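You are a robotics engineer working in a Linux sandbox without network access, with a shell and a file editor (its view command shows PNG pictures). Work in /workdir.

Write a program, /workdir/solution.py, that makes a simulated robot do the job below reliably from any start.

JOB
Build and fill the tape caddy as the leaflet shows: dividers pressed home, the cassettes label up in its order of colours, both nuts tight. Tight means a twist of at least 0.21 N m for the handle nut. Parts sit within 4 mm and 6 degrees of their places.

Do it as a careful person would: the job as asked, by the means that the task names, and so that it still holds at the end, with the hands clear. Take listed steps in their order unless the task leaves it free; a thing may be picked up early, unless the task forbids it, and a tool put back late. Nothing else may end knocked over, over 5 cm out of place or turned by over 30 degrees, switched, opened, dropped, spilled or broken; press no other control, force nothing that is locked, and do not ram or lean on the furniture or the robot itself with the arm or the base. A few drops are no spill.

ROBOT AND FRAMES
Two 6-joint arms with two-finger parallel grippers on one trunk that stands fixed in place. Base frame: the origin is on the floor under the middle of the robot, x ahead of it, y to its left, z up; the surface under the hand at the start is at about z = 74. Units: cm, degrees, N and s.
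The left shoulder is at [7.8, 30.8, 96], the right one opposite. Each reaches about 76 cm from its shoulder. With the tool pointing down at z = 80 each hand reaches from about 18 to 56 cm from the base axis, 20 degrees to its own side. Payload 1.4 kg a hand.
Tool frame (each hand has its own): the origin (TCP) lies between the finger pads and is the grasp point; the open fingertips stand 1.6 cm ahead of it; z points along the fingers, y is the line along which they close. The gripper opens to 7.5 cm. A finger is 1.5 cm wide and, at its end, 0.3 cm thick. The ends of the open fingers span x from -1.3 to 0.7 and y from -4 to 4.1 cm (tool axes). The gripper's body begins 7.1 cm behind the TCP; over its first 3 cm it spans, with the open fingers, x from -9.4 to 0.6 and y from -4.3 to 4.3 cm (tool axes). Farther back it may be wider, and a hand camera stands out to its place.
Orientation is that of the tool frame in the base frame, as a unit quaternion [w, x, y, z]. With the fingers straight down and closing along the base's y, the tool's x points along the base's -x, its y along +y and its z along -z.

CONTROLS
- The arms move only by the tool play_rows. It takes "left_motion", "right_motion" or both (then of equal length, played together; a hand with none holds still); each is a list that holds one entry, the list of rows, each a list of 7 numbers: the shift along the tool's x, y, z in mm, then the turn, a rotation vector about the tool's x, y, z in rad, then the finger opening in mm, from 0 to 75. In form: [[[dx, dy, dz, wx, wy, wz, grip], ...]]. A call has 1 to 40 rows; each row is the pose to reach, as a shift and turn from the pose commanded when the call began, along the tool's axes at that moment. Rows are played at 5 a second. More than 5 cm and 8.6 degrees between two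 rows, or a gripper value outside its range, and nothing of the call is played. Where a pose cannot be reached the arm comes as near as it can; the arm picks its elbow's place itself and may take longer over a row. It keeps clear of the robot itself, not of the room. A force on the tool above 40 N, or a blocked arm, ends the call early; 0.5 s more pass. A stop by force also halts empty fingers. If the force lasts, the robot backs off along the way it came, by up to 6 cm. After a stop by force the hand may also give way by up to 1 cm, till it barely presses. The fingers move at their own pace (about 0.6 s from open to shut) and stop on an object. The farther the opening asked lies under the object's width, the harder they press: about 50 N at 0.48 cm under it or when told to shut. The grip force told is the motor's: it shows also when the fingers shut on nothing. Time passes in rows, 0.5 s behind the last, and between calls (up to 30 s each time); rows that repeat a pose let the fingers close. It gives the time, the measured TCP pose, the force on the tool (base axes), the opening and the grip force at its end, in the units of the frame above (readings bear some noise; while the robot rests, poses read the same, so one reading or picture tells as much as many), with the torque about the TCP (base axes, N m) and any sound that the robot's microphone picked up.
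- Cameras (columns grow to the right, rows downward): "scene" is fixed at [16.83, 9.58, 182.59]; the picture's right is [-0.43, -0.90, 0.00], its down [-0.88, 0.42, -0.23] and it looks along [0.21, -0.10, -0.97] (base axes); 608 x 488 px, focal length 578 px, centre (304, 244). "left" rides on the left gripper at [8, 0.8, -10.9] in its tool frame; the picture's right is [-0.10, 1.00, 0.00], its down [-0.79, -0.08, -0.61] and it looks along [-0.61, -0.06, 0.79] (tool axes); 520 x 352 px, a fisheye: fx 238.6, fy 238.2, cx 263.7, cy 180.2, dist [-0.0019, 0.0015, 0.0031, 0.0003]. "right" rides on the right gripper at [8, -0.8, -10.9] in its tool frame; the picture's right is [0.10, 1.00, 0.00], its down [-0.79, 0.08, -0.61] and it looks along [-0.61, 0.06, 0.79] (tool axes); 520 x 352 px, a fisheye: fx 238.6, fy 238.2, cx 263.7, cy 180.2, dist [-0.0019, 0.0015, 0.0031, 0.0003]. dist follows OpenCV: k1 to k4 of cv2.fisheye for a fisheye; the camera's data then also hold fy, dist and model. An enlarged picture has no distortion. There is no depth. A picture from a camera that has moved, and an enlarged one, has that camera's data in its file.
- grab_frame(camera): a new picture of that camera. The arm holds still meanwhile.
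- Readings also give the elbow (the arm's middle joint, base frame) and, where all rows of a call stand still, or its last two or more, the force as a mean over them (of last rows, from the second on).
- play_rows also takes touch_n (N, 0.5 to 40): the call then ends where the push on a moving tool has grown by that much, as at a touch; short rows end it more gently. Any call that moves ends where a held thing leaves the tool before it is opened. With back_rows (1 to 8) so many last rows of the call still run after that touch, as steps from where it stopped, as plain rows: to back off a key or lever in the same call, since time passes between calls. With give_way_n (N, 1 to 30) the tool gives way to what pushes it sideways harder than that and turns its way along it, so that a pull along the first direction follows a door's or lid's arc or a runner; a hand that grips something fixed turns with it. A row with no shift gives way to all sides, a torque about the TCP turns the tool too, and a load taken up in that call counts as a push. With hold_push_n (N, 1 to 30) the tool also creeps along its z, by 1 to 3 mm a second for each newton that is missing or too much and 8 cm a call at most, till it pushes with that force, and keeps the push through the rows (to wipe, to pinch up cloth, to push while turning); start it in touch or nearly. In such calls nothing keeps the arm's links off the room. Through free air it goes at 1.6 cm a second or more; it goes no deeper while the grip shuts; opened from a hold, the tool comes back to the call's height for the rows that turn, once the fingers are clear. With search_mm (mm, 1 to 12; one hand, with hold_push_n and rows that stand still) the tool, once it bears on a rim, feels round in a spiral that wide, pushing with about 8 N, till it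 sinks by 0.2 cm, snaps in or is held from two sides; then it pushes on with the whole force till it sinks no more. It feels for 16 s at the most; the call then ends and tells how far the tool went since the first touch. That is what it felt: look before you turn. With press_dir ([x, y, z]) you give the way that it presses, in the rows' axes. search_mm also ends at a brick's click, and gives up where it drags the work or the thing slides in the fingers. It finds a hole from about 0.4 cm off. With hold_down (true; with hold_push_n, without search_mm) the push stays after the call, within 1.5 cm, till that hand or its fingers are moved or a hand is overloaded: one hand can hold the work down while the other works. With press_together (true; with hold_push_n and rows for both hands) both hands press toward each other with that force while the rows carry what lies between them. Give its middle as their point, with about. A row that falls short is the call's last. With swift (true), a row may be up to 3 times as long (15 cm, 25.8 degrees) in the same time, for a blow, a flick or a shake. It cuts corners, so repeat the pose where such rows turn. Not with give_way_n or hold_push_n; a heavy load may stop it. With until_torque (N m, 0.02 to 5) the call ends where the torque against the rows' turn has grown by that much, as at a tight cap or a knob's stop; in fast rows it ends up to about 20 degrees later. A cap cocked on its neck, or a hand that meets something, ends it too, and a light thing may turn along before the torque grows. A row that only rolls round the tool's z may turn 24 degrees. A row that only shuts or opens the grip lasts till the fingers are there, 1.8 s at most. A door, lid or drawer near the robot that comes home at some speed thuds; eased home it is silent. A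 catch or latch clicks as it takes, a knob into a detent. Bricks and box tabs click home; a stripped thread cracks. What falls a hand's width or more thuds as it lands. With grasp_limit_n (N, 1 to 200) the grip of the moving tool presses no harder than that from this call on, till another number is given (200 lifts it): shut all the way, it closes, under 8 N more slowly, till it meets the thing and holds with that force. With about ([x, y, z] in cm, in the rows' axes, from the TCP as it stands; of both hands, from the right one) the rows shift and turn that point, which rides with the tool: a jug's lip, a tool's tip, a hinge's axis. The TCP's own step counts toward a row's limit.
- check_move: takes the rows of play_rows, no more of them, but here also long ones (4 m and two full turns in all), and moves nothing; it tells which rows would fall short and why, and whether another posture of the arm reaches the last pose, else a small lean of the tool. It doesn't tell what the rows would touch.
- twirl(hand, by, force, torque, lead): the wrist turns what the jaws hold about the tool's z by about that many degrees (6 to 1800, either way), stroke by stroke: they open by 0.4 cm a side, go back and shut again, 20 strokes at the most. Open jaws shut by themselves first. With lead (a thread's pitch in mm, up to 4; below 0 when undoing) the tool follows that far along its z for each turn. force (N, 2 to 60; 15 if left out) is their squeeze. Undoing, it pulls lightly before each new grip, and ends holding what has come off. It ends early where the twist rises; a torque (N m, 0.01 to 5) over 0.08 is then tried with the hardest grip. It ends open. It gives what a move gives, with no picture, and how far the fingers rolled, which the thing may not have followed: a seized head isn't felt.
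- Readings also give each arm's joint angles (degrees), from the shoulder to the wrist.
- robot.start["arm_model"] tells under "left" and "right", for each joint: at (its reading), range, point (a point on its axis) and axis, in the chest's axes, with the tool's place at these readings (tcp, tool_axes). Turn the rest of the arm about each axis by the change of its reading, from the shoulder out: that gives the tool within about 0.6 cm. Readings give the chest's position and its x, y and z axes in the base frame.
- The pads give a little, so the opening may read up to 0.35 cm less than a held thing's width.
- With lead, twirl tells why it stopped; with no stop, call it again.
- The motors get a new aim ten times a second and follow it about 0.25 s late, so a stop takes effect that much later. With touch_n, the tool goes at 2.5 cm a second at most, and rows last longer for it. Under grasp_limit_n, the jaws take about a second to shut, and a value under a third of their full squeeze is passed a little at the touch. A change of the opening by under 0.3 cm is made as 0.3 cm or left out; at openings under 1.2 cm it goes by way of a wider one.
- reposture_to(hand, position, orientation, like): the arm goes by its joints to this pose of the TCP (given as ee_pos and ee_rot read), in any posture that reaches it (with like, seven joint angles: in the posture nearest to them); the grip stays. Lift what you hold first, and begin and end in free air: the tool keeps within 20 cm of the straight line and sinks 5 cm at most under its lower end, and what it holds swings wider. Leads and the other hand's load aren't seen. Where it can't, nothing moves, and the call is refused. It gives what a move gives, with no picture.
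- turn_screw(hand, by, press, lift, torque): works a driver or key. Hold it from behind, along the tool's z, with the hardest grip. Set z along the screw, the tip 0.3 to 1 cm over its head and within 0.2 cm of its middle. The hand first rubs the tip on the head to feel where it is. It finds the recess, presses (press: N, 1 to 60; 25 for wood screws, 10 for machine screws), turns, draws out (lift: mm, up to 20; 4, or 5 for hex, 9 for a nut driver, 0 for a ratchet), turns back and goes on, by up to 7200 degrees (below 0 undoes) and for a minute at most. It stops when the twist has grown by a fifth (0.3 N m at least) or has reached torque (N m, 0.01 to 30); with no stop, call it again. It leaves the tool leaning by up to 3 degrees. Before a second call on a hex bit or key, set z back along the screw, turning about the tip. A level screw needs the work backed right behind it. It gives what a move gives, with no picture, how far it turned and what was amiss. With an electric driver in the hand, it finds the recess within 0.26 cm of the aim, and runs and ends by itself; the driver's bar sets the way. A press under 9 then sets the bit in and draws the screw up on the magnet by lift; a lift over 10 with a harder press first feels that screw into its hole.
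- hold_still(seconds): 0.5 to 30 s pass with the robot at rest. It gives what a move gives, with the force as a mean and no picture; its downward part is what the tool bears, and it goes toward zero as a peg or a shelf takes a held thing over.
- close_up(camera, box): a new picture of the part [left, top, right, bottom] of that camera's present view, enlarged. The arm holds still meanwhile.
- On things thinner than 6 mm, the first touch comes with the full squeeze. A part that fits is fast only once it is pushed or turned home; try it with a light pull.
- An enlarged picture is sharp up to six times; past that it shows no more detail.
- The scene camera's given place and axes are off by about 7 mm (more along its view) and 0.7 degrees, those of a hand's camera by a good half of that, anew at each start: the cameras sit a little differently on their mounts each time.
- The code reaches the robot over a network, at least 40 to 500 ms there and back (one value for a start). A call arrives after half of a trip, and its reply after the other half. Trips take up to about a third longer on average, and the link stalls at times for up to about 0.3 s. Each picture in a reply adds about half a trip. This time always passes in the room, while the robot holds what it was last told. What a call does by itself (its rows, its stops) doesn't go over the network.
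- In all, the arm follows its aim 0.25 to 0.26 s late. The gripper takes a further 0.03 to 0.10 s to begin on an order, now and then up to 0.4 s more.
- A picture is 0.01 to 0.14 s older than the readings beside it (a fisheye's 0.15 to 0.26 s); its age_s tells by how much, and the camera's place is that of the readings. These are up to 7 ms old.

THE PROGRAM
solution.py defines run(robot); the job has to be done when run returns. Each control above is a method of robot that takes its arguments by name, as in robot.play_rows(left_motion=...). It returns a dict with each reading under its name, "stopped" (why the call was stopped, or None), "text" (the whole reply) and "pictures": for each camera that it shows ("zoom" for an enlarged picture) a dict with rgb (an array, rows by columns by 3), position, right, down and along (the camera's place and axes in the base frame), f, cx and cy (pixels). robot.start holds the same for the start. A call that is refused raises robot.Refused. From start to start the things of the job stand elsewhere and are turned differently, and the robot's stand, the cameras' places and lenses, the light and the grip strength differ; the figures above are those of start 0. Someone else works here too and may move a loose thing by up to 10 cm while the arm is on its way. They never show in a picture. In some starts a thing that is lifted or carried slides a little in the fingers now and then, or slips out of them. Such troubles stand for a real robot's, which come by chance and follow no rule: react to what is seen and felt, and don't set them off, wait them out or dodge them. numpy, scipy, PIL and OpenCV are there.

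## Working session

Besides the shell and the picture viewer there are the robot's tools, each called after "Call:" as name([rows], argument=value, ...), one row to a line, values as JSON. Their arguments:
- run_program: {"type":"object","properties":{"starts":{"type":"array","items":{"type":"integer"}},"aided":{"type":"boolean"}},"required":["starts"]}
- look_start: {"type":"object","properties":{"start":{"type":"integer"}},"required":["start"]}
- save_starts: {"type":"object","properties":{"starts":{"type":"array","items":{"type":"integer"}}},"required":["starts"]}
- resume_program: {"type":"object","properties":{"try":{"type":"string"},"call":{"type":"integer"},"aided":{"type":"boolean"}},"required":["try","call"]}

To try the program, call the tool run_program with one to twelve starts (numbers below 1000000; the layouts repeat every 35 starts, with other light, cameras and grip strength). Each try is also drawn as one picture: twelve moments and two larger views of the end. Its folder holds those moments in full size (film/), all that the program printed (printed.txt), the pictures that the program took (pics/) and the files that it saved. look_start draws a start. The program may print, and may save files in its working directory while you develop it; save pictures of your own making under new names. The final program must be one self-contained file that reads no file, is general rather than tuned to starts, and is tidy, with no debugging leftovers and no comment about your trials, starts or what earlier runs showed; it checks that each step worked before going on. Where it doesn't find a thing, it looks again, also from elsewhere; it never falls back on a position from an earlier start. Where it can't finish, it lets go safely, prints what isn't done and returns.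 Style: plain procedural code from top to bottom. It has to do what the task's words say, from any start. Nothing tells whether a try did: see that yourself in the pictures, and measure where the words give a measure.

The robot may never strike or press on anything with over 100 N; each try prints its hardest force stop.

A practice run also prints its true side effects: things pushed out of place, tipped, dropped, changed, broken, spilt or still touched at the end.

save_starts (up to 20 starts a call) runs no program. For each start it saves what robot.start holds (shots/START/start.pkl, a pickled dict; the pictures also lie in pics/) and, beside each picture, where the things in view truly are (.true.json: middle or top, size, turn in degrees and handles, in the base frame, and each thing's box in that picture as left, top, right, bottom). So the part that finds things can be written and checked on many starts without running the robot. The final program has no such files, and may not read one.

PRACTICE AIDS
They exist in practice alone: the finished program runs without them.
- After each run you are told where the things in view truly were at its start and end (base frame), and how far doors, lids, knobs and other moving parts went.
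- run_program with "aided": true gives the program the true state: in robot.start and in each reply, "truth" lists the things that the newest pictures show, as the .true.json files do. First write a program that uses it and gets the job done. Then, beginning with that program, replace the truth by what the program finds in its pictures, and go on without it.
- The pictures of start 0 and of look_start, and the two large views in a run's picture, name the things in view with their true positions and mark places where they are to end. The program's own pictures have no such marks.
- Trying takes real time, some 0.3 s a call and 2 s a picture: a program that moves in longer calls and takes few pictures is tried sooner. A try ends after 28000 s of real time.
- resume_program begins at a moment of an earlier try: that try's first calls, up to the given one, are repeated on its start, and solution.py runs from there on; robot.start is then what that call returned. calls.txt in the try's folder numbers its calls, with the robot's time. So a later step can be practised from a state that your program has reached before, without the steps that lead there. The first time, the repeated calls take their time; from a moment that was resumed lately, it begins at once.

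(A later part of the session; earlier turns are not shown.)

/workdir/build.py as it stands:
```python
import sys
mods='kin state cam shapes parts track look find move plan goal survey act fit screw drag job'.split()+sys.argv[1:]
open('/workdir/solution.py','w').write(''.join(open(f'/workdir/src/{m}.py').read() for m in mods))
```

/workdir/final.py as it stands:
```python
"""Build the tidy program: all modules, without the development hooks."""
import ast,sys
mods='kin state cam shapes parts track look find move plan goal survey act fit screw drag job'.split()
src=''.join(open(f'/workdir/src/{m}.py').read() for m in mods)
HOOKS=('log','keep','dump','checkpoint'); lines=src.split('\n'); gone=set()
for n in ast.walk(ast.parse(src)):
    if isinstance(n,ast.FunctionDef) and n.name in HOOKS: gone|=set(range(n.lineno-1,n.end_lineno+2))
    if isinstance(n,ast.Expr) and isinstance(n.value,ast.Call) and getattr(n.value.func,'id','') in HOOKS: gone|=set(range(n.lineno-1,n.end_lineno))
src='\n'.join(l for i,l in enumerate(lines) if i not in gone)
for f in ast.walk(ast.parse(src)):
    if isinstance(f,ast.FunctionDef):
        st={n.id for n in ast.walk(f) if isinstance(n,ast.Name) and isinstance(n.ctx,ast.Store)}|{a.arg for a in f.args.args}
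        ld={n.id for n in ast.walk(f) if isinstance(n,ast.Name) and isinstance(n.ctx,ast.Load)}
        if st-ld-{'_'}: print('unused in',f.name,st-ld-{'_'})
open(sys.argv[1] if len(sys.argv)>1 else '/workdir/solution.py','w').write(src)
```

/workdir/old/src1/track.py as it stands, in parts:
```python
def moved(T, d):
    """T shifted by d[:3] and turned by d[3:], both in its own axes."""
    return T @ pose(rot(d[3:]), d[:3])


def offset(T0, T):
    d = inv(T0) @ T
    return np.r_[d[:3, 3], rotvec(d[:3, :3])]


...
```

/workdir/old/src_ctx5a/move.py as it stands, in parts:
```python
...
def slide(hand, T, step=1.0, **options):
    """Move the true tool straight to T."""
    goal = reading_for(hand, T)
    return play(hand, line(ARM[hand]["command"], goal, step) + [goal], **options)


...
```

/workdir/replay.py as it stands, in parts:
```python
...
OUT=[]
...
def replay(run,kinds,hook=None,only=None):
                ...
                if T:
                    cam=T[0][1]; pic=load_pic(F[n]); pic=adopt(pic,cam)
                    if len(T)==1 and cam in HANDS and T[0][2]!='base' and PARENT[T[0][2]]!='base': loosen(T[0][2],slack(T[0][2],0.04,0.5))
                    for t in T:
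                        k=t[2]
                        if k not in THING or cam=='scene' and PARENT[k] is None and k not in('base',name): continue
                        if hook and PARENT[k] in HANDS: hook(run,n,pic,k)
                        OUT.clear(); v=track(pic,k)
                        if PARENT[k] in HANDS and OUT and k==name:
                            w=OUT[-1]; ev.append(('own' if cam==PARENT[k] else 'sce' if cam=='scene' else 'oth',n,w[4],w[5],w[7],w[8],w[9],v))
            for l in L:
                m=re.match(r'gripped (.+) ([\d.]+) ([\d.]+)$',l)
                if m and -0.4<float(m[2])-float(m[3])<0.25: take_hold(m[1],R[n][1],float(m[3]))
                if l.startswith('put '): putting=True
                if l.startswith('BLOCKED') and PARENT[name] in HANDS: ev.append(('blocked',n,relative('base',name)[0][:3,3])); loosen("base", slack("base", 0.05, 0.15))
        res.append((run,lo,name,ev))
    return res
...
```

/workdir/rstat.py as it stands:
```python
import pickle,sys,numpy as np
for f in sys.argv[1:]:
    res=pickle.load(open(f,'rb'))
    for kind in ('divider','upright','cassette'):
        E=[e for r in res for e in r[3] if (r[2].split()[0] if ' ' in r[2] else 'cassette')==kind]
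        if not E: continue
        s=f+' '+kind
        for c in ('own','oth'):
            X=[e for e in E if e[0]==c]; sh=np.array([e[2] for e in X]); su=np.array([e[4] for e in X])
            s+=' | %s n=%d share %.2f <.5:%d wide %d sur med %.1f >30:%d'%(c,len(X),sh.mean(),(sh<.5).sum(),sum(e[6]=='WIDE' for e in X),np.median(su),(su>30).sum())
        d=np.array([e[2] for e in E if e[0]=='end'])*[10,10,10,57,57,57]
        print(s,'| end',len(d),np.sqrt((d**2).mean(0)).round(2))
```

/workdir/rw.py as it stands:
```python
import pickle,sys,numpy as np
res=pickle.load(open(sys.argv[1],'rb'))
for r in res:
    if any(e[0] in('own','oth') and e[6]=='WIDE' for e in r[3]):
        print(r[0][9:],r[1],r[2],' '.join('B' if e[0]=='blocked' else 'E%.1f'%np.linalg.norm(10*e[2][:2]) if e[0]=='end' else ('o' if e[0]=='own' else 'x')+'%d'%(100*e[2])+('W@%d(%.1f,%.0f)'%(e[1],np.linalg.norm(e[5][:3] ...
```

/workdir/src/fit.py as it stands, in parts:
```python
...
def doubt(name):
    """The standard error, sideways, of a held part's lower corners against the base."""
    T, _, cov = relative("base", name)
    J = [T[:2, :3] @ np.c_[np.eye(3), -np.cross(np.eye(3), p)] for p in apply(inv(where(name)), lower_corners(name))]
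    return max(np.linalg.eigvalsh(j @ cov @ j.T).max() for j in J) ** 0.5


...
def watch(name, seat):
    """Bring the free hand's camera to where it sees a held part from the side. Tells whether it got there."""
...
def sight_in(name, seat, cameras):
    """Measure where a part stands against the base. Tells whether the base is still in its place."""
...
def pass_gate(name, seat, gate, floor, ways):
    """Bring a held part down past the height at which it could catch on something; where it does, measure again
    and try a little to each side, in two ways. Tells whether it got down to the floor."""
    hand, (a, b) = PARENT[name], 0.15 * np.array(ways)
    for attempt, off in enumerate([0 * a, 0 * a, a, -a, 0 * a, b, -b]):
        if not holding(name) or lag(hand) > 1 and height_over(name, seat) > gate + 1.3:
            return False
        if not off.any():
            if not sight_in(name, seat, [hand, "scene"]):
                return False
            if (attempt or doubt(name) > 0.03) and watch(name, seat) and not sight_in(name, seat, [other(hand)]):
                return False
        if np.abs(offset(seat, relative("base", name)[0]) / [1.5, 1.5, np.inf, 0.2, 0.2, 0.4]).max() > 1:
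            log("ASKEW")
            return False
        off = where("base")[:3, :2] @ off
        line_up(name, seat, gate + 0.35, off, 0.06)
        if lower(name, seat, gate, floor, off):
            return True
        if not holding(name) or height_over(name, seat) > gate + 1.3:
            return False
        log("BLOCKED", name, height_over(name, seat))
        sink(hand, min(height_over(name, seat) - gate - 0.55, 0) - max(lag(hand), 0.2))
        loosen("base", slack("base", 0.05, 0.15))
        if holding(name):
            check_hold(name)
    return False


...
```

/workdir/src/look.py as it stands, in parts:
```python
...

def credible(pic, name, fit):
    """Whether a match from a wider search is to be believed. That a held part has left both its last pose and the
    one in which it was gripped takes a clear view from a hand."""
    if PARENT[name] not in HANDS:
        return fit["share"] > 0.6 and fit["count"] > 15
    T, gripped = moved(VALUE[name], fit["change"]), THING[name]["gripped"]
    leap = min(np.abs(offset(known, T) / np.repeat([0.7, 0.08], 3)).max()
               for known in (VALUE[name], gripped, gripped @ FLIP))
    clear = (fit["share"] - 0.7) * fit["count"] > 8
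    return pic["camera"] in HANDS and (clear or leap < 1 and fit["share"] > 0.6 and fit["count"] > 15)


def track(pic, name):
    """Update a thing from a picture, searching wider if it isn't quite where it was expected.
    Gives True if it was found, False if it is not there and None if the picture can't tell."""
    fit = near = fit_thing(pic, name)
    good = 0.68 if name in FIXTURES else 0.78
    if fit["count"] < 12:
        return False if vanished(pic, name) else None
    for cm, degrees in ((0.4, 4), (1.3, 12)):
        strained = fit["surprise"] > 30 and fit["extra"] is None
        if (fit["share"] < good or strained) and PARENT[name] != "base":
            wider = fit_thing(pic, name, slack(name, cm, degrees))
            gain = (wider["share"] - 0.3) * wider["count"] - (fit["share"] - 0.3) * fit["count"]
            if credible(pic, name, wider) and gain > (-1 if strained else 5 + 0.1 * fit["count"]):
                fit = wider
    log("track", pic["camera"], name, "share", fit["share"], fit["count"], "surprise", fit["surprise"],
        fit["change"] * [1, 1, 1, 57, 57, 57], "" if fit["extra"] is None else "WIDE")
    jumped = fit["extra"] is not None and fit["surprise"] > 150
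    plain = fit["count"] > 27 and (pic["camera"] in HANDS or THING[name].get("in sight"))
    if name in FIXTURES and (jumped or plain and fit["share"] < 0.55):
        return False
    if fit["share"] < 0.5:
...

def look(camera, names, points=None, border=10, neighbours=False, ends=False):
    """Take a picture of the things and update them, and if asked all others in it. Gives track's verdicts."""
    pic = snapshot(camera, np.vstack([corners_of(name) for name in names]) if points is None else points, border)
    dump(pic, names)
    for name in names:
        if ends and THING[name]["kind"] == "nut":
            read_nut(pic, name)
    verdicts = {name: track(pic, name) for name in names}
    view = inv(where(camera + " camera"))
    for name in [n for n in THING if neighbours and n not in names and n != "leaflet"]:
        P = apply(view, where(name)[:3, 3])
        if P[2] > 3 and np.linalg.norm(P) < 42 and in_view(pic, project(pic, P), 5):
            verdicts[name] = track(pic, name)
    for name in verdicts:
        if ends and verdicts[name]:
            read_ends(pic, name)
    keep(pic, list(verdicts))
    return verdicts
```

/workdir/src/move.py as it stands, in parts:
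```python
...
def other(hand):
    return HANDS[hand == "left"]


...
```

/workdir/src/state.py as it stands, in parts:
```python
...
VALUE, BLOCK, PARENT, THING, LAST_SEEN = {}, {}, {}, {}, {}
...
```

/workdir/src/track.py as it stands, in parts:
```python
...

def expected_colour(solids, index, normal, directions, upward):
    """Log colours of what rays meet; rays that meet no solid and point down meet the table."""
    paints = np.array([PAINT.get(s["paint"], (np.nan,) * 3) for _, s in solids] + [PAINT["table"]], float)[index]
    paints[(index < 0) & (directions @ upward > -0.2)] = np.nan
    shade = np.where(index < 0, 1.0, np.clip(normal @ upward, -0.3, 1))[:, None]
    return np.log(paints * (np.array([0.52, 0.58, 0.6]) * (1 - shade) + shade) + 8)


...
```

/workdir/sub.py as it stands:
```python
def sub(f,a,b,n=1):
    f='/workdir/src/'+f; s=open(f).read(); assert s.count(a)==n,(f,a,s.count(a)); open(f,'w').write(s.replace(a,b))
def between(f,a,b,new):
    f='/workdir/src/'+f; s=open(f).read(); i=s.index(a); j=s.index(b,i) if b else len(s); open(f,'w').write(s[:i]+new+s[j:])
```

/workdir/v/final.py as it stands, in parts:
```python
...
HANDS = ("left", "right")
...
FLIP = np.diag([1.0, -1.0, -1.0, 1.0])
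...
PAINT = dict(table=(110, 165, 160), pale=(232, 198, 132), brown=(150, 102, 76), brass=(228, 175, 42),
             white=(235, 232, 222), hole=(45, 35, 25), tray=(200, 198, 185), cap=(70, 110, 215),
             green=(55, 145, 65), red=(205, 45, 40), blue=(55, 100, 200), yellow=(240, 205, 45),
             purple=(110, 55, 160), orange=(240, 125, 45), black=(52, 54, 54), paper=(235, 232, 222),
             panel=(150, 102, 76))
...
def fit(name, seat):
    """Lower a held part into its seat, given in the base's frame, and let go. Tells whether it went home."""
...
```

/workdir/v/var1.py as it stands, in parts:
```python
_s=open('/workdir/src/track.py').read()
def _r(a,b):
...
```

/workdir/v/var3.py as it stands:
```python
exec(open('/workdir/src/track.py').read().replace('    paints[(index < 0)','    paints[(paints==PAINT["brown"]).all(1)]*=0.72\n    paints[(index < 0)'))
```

View /workdir/v/m.jpg

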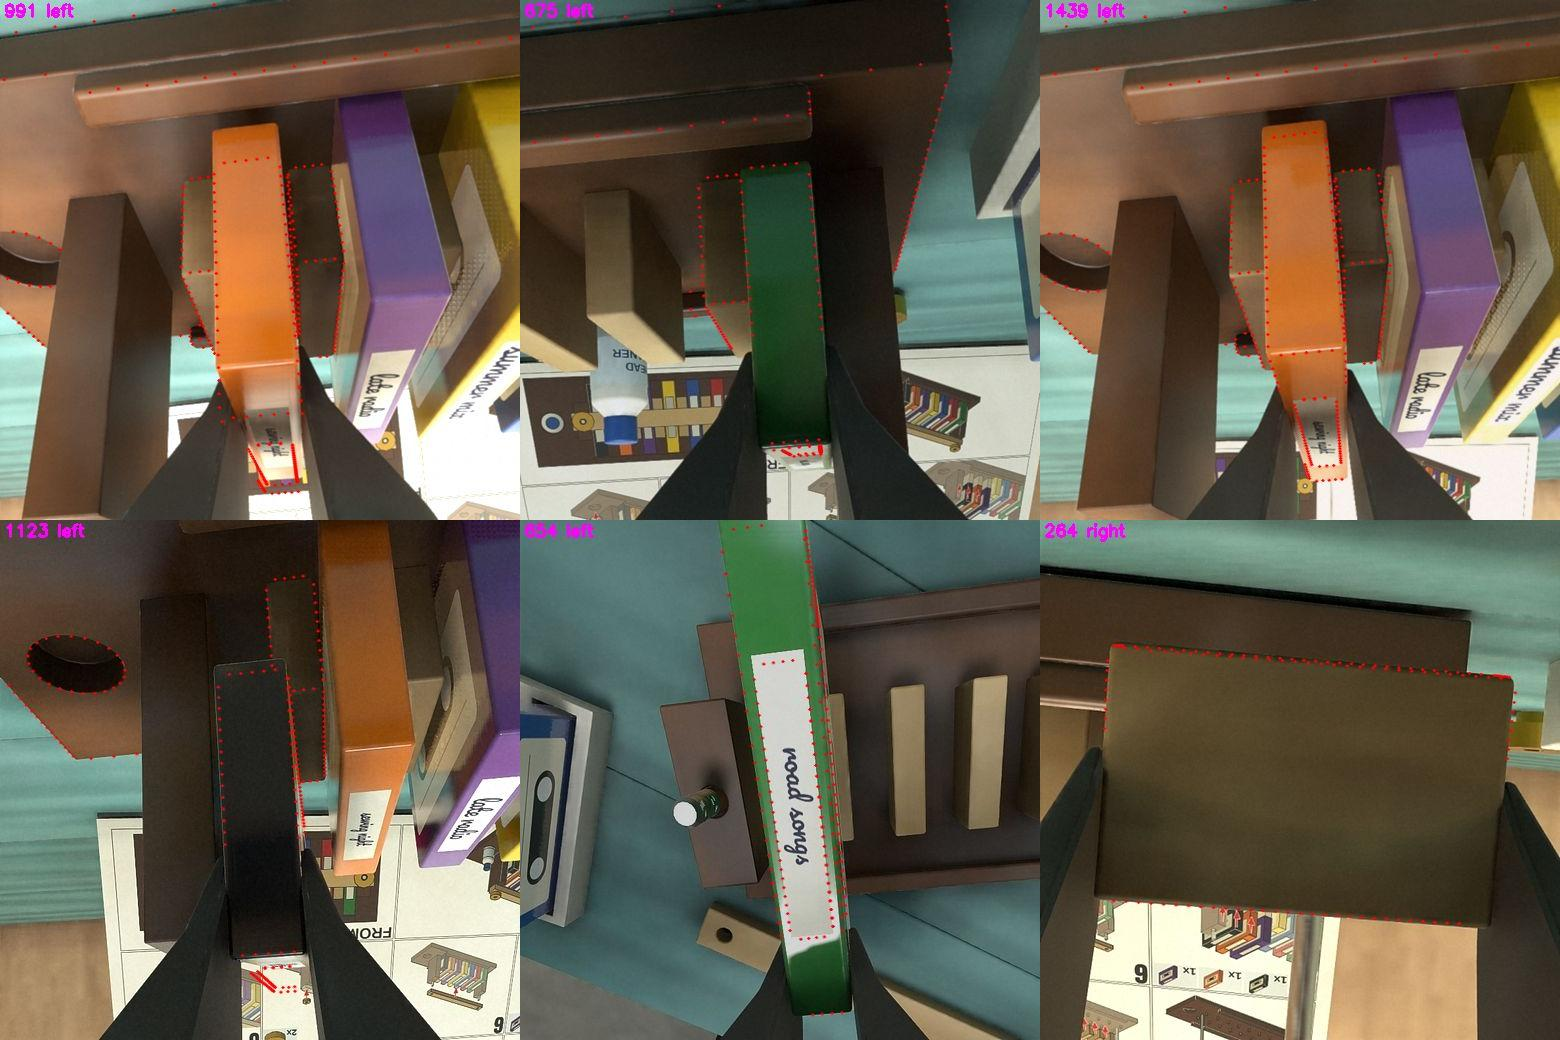

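```bash
cd /workdir && export OMP_NUM_THREADS=1 OPENBLAS_NUM_THREADS=1 && python - <<'E'
s=open('replay.py').read()
s=s.replace("""                        if PARENT[k] in HANDS and OUT and k==name:""","""                        if OUT and (k=='base' or PARENT[k]=='base'): w=OUT[-1]; ev.append((('b' if k=='base' else 'r')+cam[0].replace('l','r'),n,w[4],w[5],w[7],w[8],w[9],v))
                        if PARENT[k] in HANDS and OUT and k==name:""")
open('replay.py','w').write(s)
s=open('rstat.py').read()
s+='''    E=[e for r in res for e in r[3]]; s='   '
    for c in ('br','bs','rr'):
        X=[e for e in E if e[0]==c]; sh=np.array([e[2] for e in X]); su=np.array([e[4] for e in X])
        s+=' | %s n=%d share %.3f <.55:%d wide %d sur med %.1f >30:%d F%d'%(c,len(X),sh.mean(),(sh<.55).sum(),sum(e[6]=='WIDE' for e in X),np.median(su),(su>30).sum(),sum(e[7] is False for e in X))
    print(s)
'''
open('rstat.py','w').write(s)
s=open('rw.py').read().replace("e[0]!='sce'","e[0] in('own','oth','end','blocked')")
open('rw.py','w').write(s)
E
cat v/var3.py > v/var4.py; cat >> v/var4.py <<'E'
_s=open('/workdir/src/look.py').read()
_s=_s[_s.index('def track('):_s.index('def look(')]
a='''            gain = (wider["share"] - 0.3) * wider["count"] - (fit["share"] - 0.3) * fit["count"]
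'''
assert a in _s
exec(_s.replace(a,'''            count = min(wider["count"], fit["count"]) if PARENT[name] in HANDS else wider["count"]
            gain = (wider["share"] - 0.3) * count - (fit["share"] - 0.3) * fit["count"]
'''))
E
(python replay.py v/r0.pkl '0[34][90]_start[7-9]*' divider,upright,cassette) & (python replay.py v/r4.pkl '0[34][90]_start[7-9]*' divider,upright,cassette v/var4.py); wait; python rstat.py v/r[04].pkl; python rw.py v/r4.pkl
```

```text
v/r0.pkl divider | own n=766 share 0.81 <.5:84 wide 28 sur med 0.4 >30:12 | oth n=101 share 0.59 <.5:34 wide 7 sur med 2.4 >30:4 | end 108 [1.1  0.99 0.65 0.88 0.58 0.46]
v/r0.pkl upright | own n=178 share 0.98 <.5:0 wide 5 sur med 0.3 >30:5 | oth n=20 share 0.95 <.5:0 wide 1 sur med 4.2 >30:1 | end 38 [0.5  0.82 0.73 0.3  0.18 0.21]
v/r0.pkl cassette | own n=710 share 0.86 <.5:0 wide 15 sur med 0.6 >30:14 | oth n=54 share 0.87 <.5:0 wide 9 sur med 4.7 >30:9 | end 129 [0.56 0.91 0.64 0.32 0.23 0.17]
    | br n=1928 share 0.843 <.55:21 wide 86 sur med 2.0 >30:17 F19 | bs n=2165 share 0.900 <.55:0 wide 5 sur med 0.3 >30:1 F0 | rr n=1608 share 0.697 <.55:335 wide 0 sur med 0.9 >30:0 F21
v/r4.pkl divider | own n=766 share 0.91 <.5:4 wide 20 sur med 0.5 >30:7 | oth n=101 share 0.71 <.5:8 wide 12 sur med 3.2 >30:10 | end 108 [1.12 0.99 0.79 0.9  0.63 0.51]
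v/r4.pkl upright | own n=178 share 0.98 <.5:0 wide 5 sur med 0.3 >30:5 | oth n=20 share 0.96 <.5:0 wide 1 sur med 4.5 >30:1 | end 38 [0.51 0.82 0.74 0.29 0.18 0.21]
v/r4.pkl cassette | own n=710 share 0.86 <.5:3 wide 14 sur med 0.5 >30:13 | oth n=54 share 0.87 <.5:0 wide 7 sur med 4.2 >30:7 | end 129 [0.56 0.9  1.14 0.94 0.24 0.18]
    | br n=1928 share 0.847 <.55:21 wide 80 sur med 2.0 >30:14 F19 | bs n=2165 share 0.901 <.55:0 wide 6 sur med 0.3 >30:1 F0 | rr n=1607 share 0.788 <.55:77 wide 0 sur med 1.0 >30:0 F3
70 454 divider 2 o100 o92 o91 o81 o90 o58 x73W@512(0.1,2) E0.8
71 627 divider 4 o100 o100 o81 o98W@680(0.4,4) o92 o51 x56 o67 o94 o85W@722(0.5,16) o94 o90 o85 E3.1
72 338 divider 1 o81 o100 o92 o75 o74 o65 x73W@399(0.2,1) E0.9
72 593 divider 5 o88 o100 o100 o89W@640(0.1,2) o82 o64 x60 E2.7
73 44 divider 6 o97 o98W@64(0.2,3) o100W@88(0.6,6) o66 o92 o83 o82 o83 x53 E0.3
73 146 divider 4 o100 o100 o100 o93 o93 o55 x72W@209(0.1,1) E0.5
73 290 divider 1 o68 o64 o100 o89W@340(0.3,1) o98 o82 o88 o78 x75 E0.7
73 566 upright 2 o83W@585(1.2,4) o91 o92 o91 o91 o88 o100W@608(3.0,5) o100 o100 o100 o100 o100 x96 E1.6
73 1079 black o85 o94W@1099(0.5,5) o94 o92 o70 E1.1
74 51 divider 6 o97 o100W@70(0.3,1) o91 o98 o98 o88 E0.9
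74 354 divider 5 o100 o96W@373(0.1,4) o90 o90 o93 o91 x100W@412(0.1,0) E1.4
74 422 divider 4 o100 o98 o79 o87 o98W@473(0.2,2) o92 x77W@482(0.2,1) B o64 o66 x74W@496(0.1,3) E1.5
74 511 upright 1 o96 o93 o86 o81 x92W@541(0.4,3) E1.9
75 135 divider 6 o81W@151(0.4,0) o85 o100 o95 o90 o93 E1.7
75 383 divider 2 o95 o100 o100W@429(0.3,1) o98 o100 o83 o82 o52 x79 E2.3
75 533 upright 2 o98W@604(2.6,0) o97 o100 o100 E0.9
75 642 upright 1 o99 o92 o98 o92W@698(0.8,7) o85 o100 E1.2
75 797 red o97 o95W@815(0.3,2) o97 o90 B o91 o89 x85 o88 E0.7
75 877 blue o90 o88 o88 o85 o87 B o85W@924(0.2,5) o83 x91 E1.3
75 1103 orange o100 o97 o97 o93 B o90 o91 x92W@1143(0.2,1) o86W@1155(0.2,0) E1.4
75 1172 black o95 o96 o95 o92 o62 x89W@1216(0.2,0) E0.8
76 275 divider 2 o96 o100 o93 o85 o88 o73W@328(0.3,3) x68 E0.6
77 788 yellow o93 o96 o94 o88 x90W@817(0.1,2) o85 E0.7
80 70 divider 1 o100 o92W@90(0.2,0) o100 o100 o98 o100 o100 o100 E0.4
80 225 divider 3 o83 o93 o90 o91 o90 o91 x79W@288(0.1,1) E2.1
80 306 divider 5 o100 o80 o100 o94 o100 o88 x95W@366(0.1,2) B o67 o64 x96 E0.5
82 172 divider 4 o77 o98W@192(0.2,2) o100 o98 o100 o82 o83 o84 E0.9
82 753 green o100 o76 o82 o89 o82W@791(1.0,10) E1.2
74 632 green o88 o79W@654(0.6,8) o76 o74 o67 x82W@679(0.2,3) E1.6
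74 692 red o96 o92 o91 o93 o94 B o91W@744(0.4,1) o93 x87 B o87 E1.3
74 843 yellow o92W@859(0.1,2) o72 o74 o74 o80 E1.9
81 443 divider 2 o100 o95 o82 o93 o94 o92 x62 B o96 o93 x54 B o88 B o95 B o98 o91 x39 B o91 B o91 B o90 o90 o89 o98 o93 x60 B o90 o89 x61 B o88 B o92 B o95 o89 x74W@663(0.1,0) B o90 B o93 B o96 o92 o86 o89 o89 o90 o90 x69 B o93 o87 x68 B o95 B o84 B o93 o87 x64 B o88 B o91 B o
81 1134 divider 5 o100 o63 o100 o81 o83 o72 x85W@1196(0.1,2) E1.4
81 1508 blue o79 o93W@1526(0.6,1) o95 o94 o93 E0.5
81 1679 orange o92W@1694(0.7,3) o97 o76 o75 B o79 o76 x96 B o79 o75 E0.4
83 951 orange o96 o82 o77 o67 o70W@991(0.8,2) x98W@996(0.8,2) B o68 o55 x100 E0.5
84 161 divider 5 o100 o100W@180(0.0,1) o100 o98 o84 o100 o98 o94 E1.3
84 656 upright 2 o100 o100W@677(0.4,1) o97 o100 o100 o100 x100 E0.5
85 758 green o67 o83 o77 o85 o71W@796(0.3,1) x86 E2.8
85 1022 orange o89 o77W@1042(0.6,3) o69 o63 o64 B o76 o71 x81 E1.0
85 1097 black o91 o49 o51 o48 x86W@1128(0.6,5) o74 E1.2
86 285 divider 2 o94 o100 o100 o89 o86 o83 x73W@344(0.1,1) B o93 o91 x80 E0.4
86 373 divider 3 o100 o100 o100 o90 o95 o71 x80W@431(0.1,2) E0.9
87 51 divider 5 o97W@103(0.1,2) o100 o100 o88W@135(0.2,0) o100 o100 o100 o100 x63 E0.6
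88 130 divider 6 o100 o92W@148(0.3,1) o88 o79 o76 o83 E0.7
88 858 blue o88 o77 o87 o88 B o87 o85 x94 o90W@916(0.3,1) x86 E0.9
88 937 yellow o93 o82 o82 o76 B o82 o82 x83W@1005(0.3,3) o84 E0.4
89 245 divider 2 o100 o85W@264(0.1,4) o100 o100 o90W@296(0.1,4) o96 o90 o88 o90 x68 E0.9
```

```bash
cd /workdir && export OMP_NUM_THREADS=1 OPENBLAS_NUM_THREADS=1 && cat > e5.py <<'E'
from sub import *
sub('track.py','''def expected_colour(solids''','''# The brown wood looks darker where it meets other things, which shade it.
EDGE_PAINT = dict(PAINT, brown=(108, 73, 55))


def expected_colour(solids''')
sub('track.py','''[PAINT.get(s["paint"], (np.nan,) * 3) for _, s in solids] + [PAINT["table"]], float)[index]''','''[EDGE_PAINT.get(s["paint"], (np.nan,) * 3) for _, s in solids] + [PAINT["table"]], float)[index]''')
between('look.py','def credible(','def track(','''def leap(A, B):
    """How far apart two poses of a held part lie, whichever way up; from 1 on it is more than a slight slide."""
    return min(np.abs(offset(T, B) / np.repeat([0.7, 0.08], 3)).max() for T in (A, A @ FLIP))


def credible(pic, name, fit):
    """Whether a match from a wider search is to be believed. That a held part has left both its last pose and the
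    one in which it was gripped takes a clear view from a hand."""
    fair, clear = fit["share"] > 0.6 and fit["count"] > 15, (fit["share"] - 0.76) * fit["count"] > 6.5
    if PARENT[name] not in HANDS:
        return fair
    slight = any(leap(T, moved(VALUE[name], fit["change"])) < 1 for T in (VALUE[name], THING[name]["gripped"]))
    return pic["camera"] in HANDS and (clear or fair and slight)


''')
sub('fit.py','''            if (attempt or doubt(name) > 0.03) and watch(name, seat) and not sight_in(name, seat, [other(hand)]):''',
'''            unsure = attempt or doubt(name) > 0.03 or leap(THING[name]["gripped"], VALUE[name]) > 0.5
            if unsure and watch(name, seat) and not sight_in(name, seat, [other(hand)]):''')
E
python e5.py; head -12 src/track.py; (python replay.py v/r5.pkl '0[34][90]_start[7-9]*' divider,upright,cassette; python rstat.py v/r5.pkl) & (timeout 500 python sim.py 1 2 7 13 2>&1 | tail -12 | cut -c1-200); wait
```

```text
# ---------------------------------------------------------------- matching a model's edges to a picture

# The brown wood looks darker where it meets other things, which shade it.
EDGE_PAINT = dict(PAINT, brown=(108, 73, 55))


def expected_colour(solids, index, normal, directions, upward):
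    """Log colours of what rays meet; rays that meet no solid and point down meet the table."""
    paints = np.array([EDGE_PAINT.get(s["paint"], (np.nan,) * 3) for _, s in solids] + [PAINT["table"]], float)[index]
    paints[(index < 0) & (directions @ upward > -0.2)] = np.nan
1 [57. -6.] (missing ['nut 1', 'nut 2']) div4:rll0.0 div4:ll0.0 div4:l0.0 div2:rll0.0 div2:ll0.0 div2:l0.0 div3:rl0.0 div3:l0.0 div5:r0.0 div6:rr0.0 div6:r0.0 div1:rr0.0 div1:r0.0 upr2:r0.0 upr1:r0.0 
2 [55.  6.] <drag base left z=82.0 axis [ 0.71  0.03 -0.71] y [-0.04  1.    0.  ]> <aside bottle [('right', 3.0, [39.0, -45.0, 77.7])]> <drag base left z=79.6 axis [ 0.82 -0.07 -0.57] y [0.08 1.   0. 
7 [49.  3.] (missing ['divider 6', 'nut 1', 'nut 2']) div2:rr0.0 div2:r0.0 div1:ll0.0 div1:l0.0 div4:rr0.0 div4:r0.0 div3:rr0.0 div3:r0.0 div5:r0.0 upr2:r0.0 upr1:r0.0 gre:l0.0 red:l0.0 blu:l0.0 yel:l
13 [49. -1.] div6:l0.0 div5:rrr0.0 div5:rl0.0 div5:r0.0 div2:rr0.0 div2:r0.0 div4:rrl0.0 div4:ll0.0 div4:l0.0 div3:rr0.0 div3:r0.0 div1:r0.0 upr1:r0.0 upr2:r0.0 gre:l0.0 red:l0.0 blu:l0.0 yel:l0.0 pur
v/r5.pkl divider | own n=766 share 0.91 <.5:6 wide 27 sur med 0.5 >30:9 | oth n=101 share 0.71 <.5:8 wide 16 sur med 3.2 >30:12 | end 108 [1.1  0.94 0.67 0.97 0.64 0.49]
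v/r5.pkl upright | own n=178 share 0.98 <.5:0 wide 5 sur med 0.3 >30:4 | oth n=20 share 0.96 <.5:0 wide 2 sur med 4.1 >30:1 | end 38 [0.51 0.82 0.78 0.29 0.18 0.21]
v/r5.pkl cassette | own n=710 share 0.86 <.5:4 wide 17 sur med 0.5 >30:15 | oth n=54 share 0.87 <.5:0 wide 11 sur med 4.4 >30:11 | end 129 [0.57 0.91 0.64 0.31 0.24 0.19]
    | br n=1926 share 0.848 <.55:19 wide 79 sur med 2.0 >30:15 F18 | bs n=2165 share 0.901 <.55:0 wide 6 sur med 0.3 >30:1 F0 | rr n=1607 share 0.789 <.55:77 wide 0 sur med 1.0 >30:0 F5
```

```bash
cd /workdir && export OMP_NUM_THREADS=1 OPENBLAS_NUM_THREADS=1 && python final.py v/final.py && python lint.py v/final.py; wc v/final.py; python build.py devrun devjob && wc solution.py; ls runs | tail -15; df -h . | tail -1
```

```text
unused globals: []
long lines [] lines 2939
  2939  19097 141143 v/final.py
  3081  19699 148398 solution.py
039_start80
039_start81
039_start82
040_start105
040_start106
040_start107
040_start74
040_start81
040_start83
040_start84
040_start85
040_start86
040_start87
040_start88
040_start89
/dev/vda        252G   18G   64G  22% /
```

```bash
cd /workdir && export OMP_NUM_THREADS=1 OPENBLAS_NUM_THREADS=1 && (timeout 550 python sim.py 1 2 7 13 > v/sim_out.txt 2>&1; awk '{print substr($0,1,60) " ... " substr($0,length($0)-160)}' v/sim_out.txt | tail -20)
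```

```text
1 [57. -6.] (missing ['nut 1', 'nut 2']) div4:rll0.0 div4:ll ... 0.0 div5:r0.0 div6:rr0.0 div6:r0.0 div1:rr0.0 div1:r0.0 upr2:r0.0 upr1:r0.0 gre:l0.0 red:l0.0 blu:l0.0 yel:l0.0 pur:l0.0 ora:r0.0 bla:l0.0 han:l0.0 bot:r0.0 t 17
2 [55.  6.] <drag base left z=82.0 axis [ 0.71  0.03 -0.71]  ... .0 upr1:r0.0 upr2:rl0.0 upr2:l0.0 gre:l0.0 red:l0.0 blu:l0.0 yel:l0.0 pur:l0.0 ora:l0.0 bla:l0.0 han:l0.0 nut2:r0.0 [r 130/50] nut1:l0.0 [l 140/25] bot:r0.0 t 38
7 [49.  3.] (missing ['divider 6', 'nut 1', 'nut 2']) div2:r ... 0.0 div4:rr0.0 div4:r0.0 div3:rr0.0 div3:r0.0 div5:r0.0 upr2:r0.0 upr1:r0.0 gre:l0.0 red:l0.0 blu:l0.0 yel:l0.0 pur:l0.0 ora:l0.0 bla:l0.0 han:l0.0 bot:r0.0 t 13
13 [49. -1.] div6:l0.0 div5:rrr0.0 div5:rl0.0 div5:r0.0 div2 ... r0.0 div1:r0.0 upr1:r0.0 upr2:r0.0 gre:l0.0 red:l0.0 blu:l0.0 yel:l0.0 pur:l0.0 ora:l0.0 bla:l0.0 han:l0.0 nut2:l0.0 [l 200/5] nut1:l0.0 [r 170/15] bot:r0.0 t 22
```

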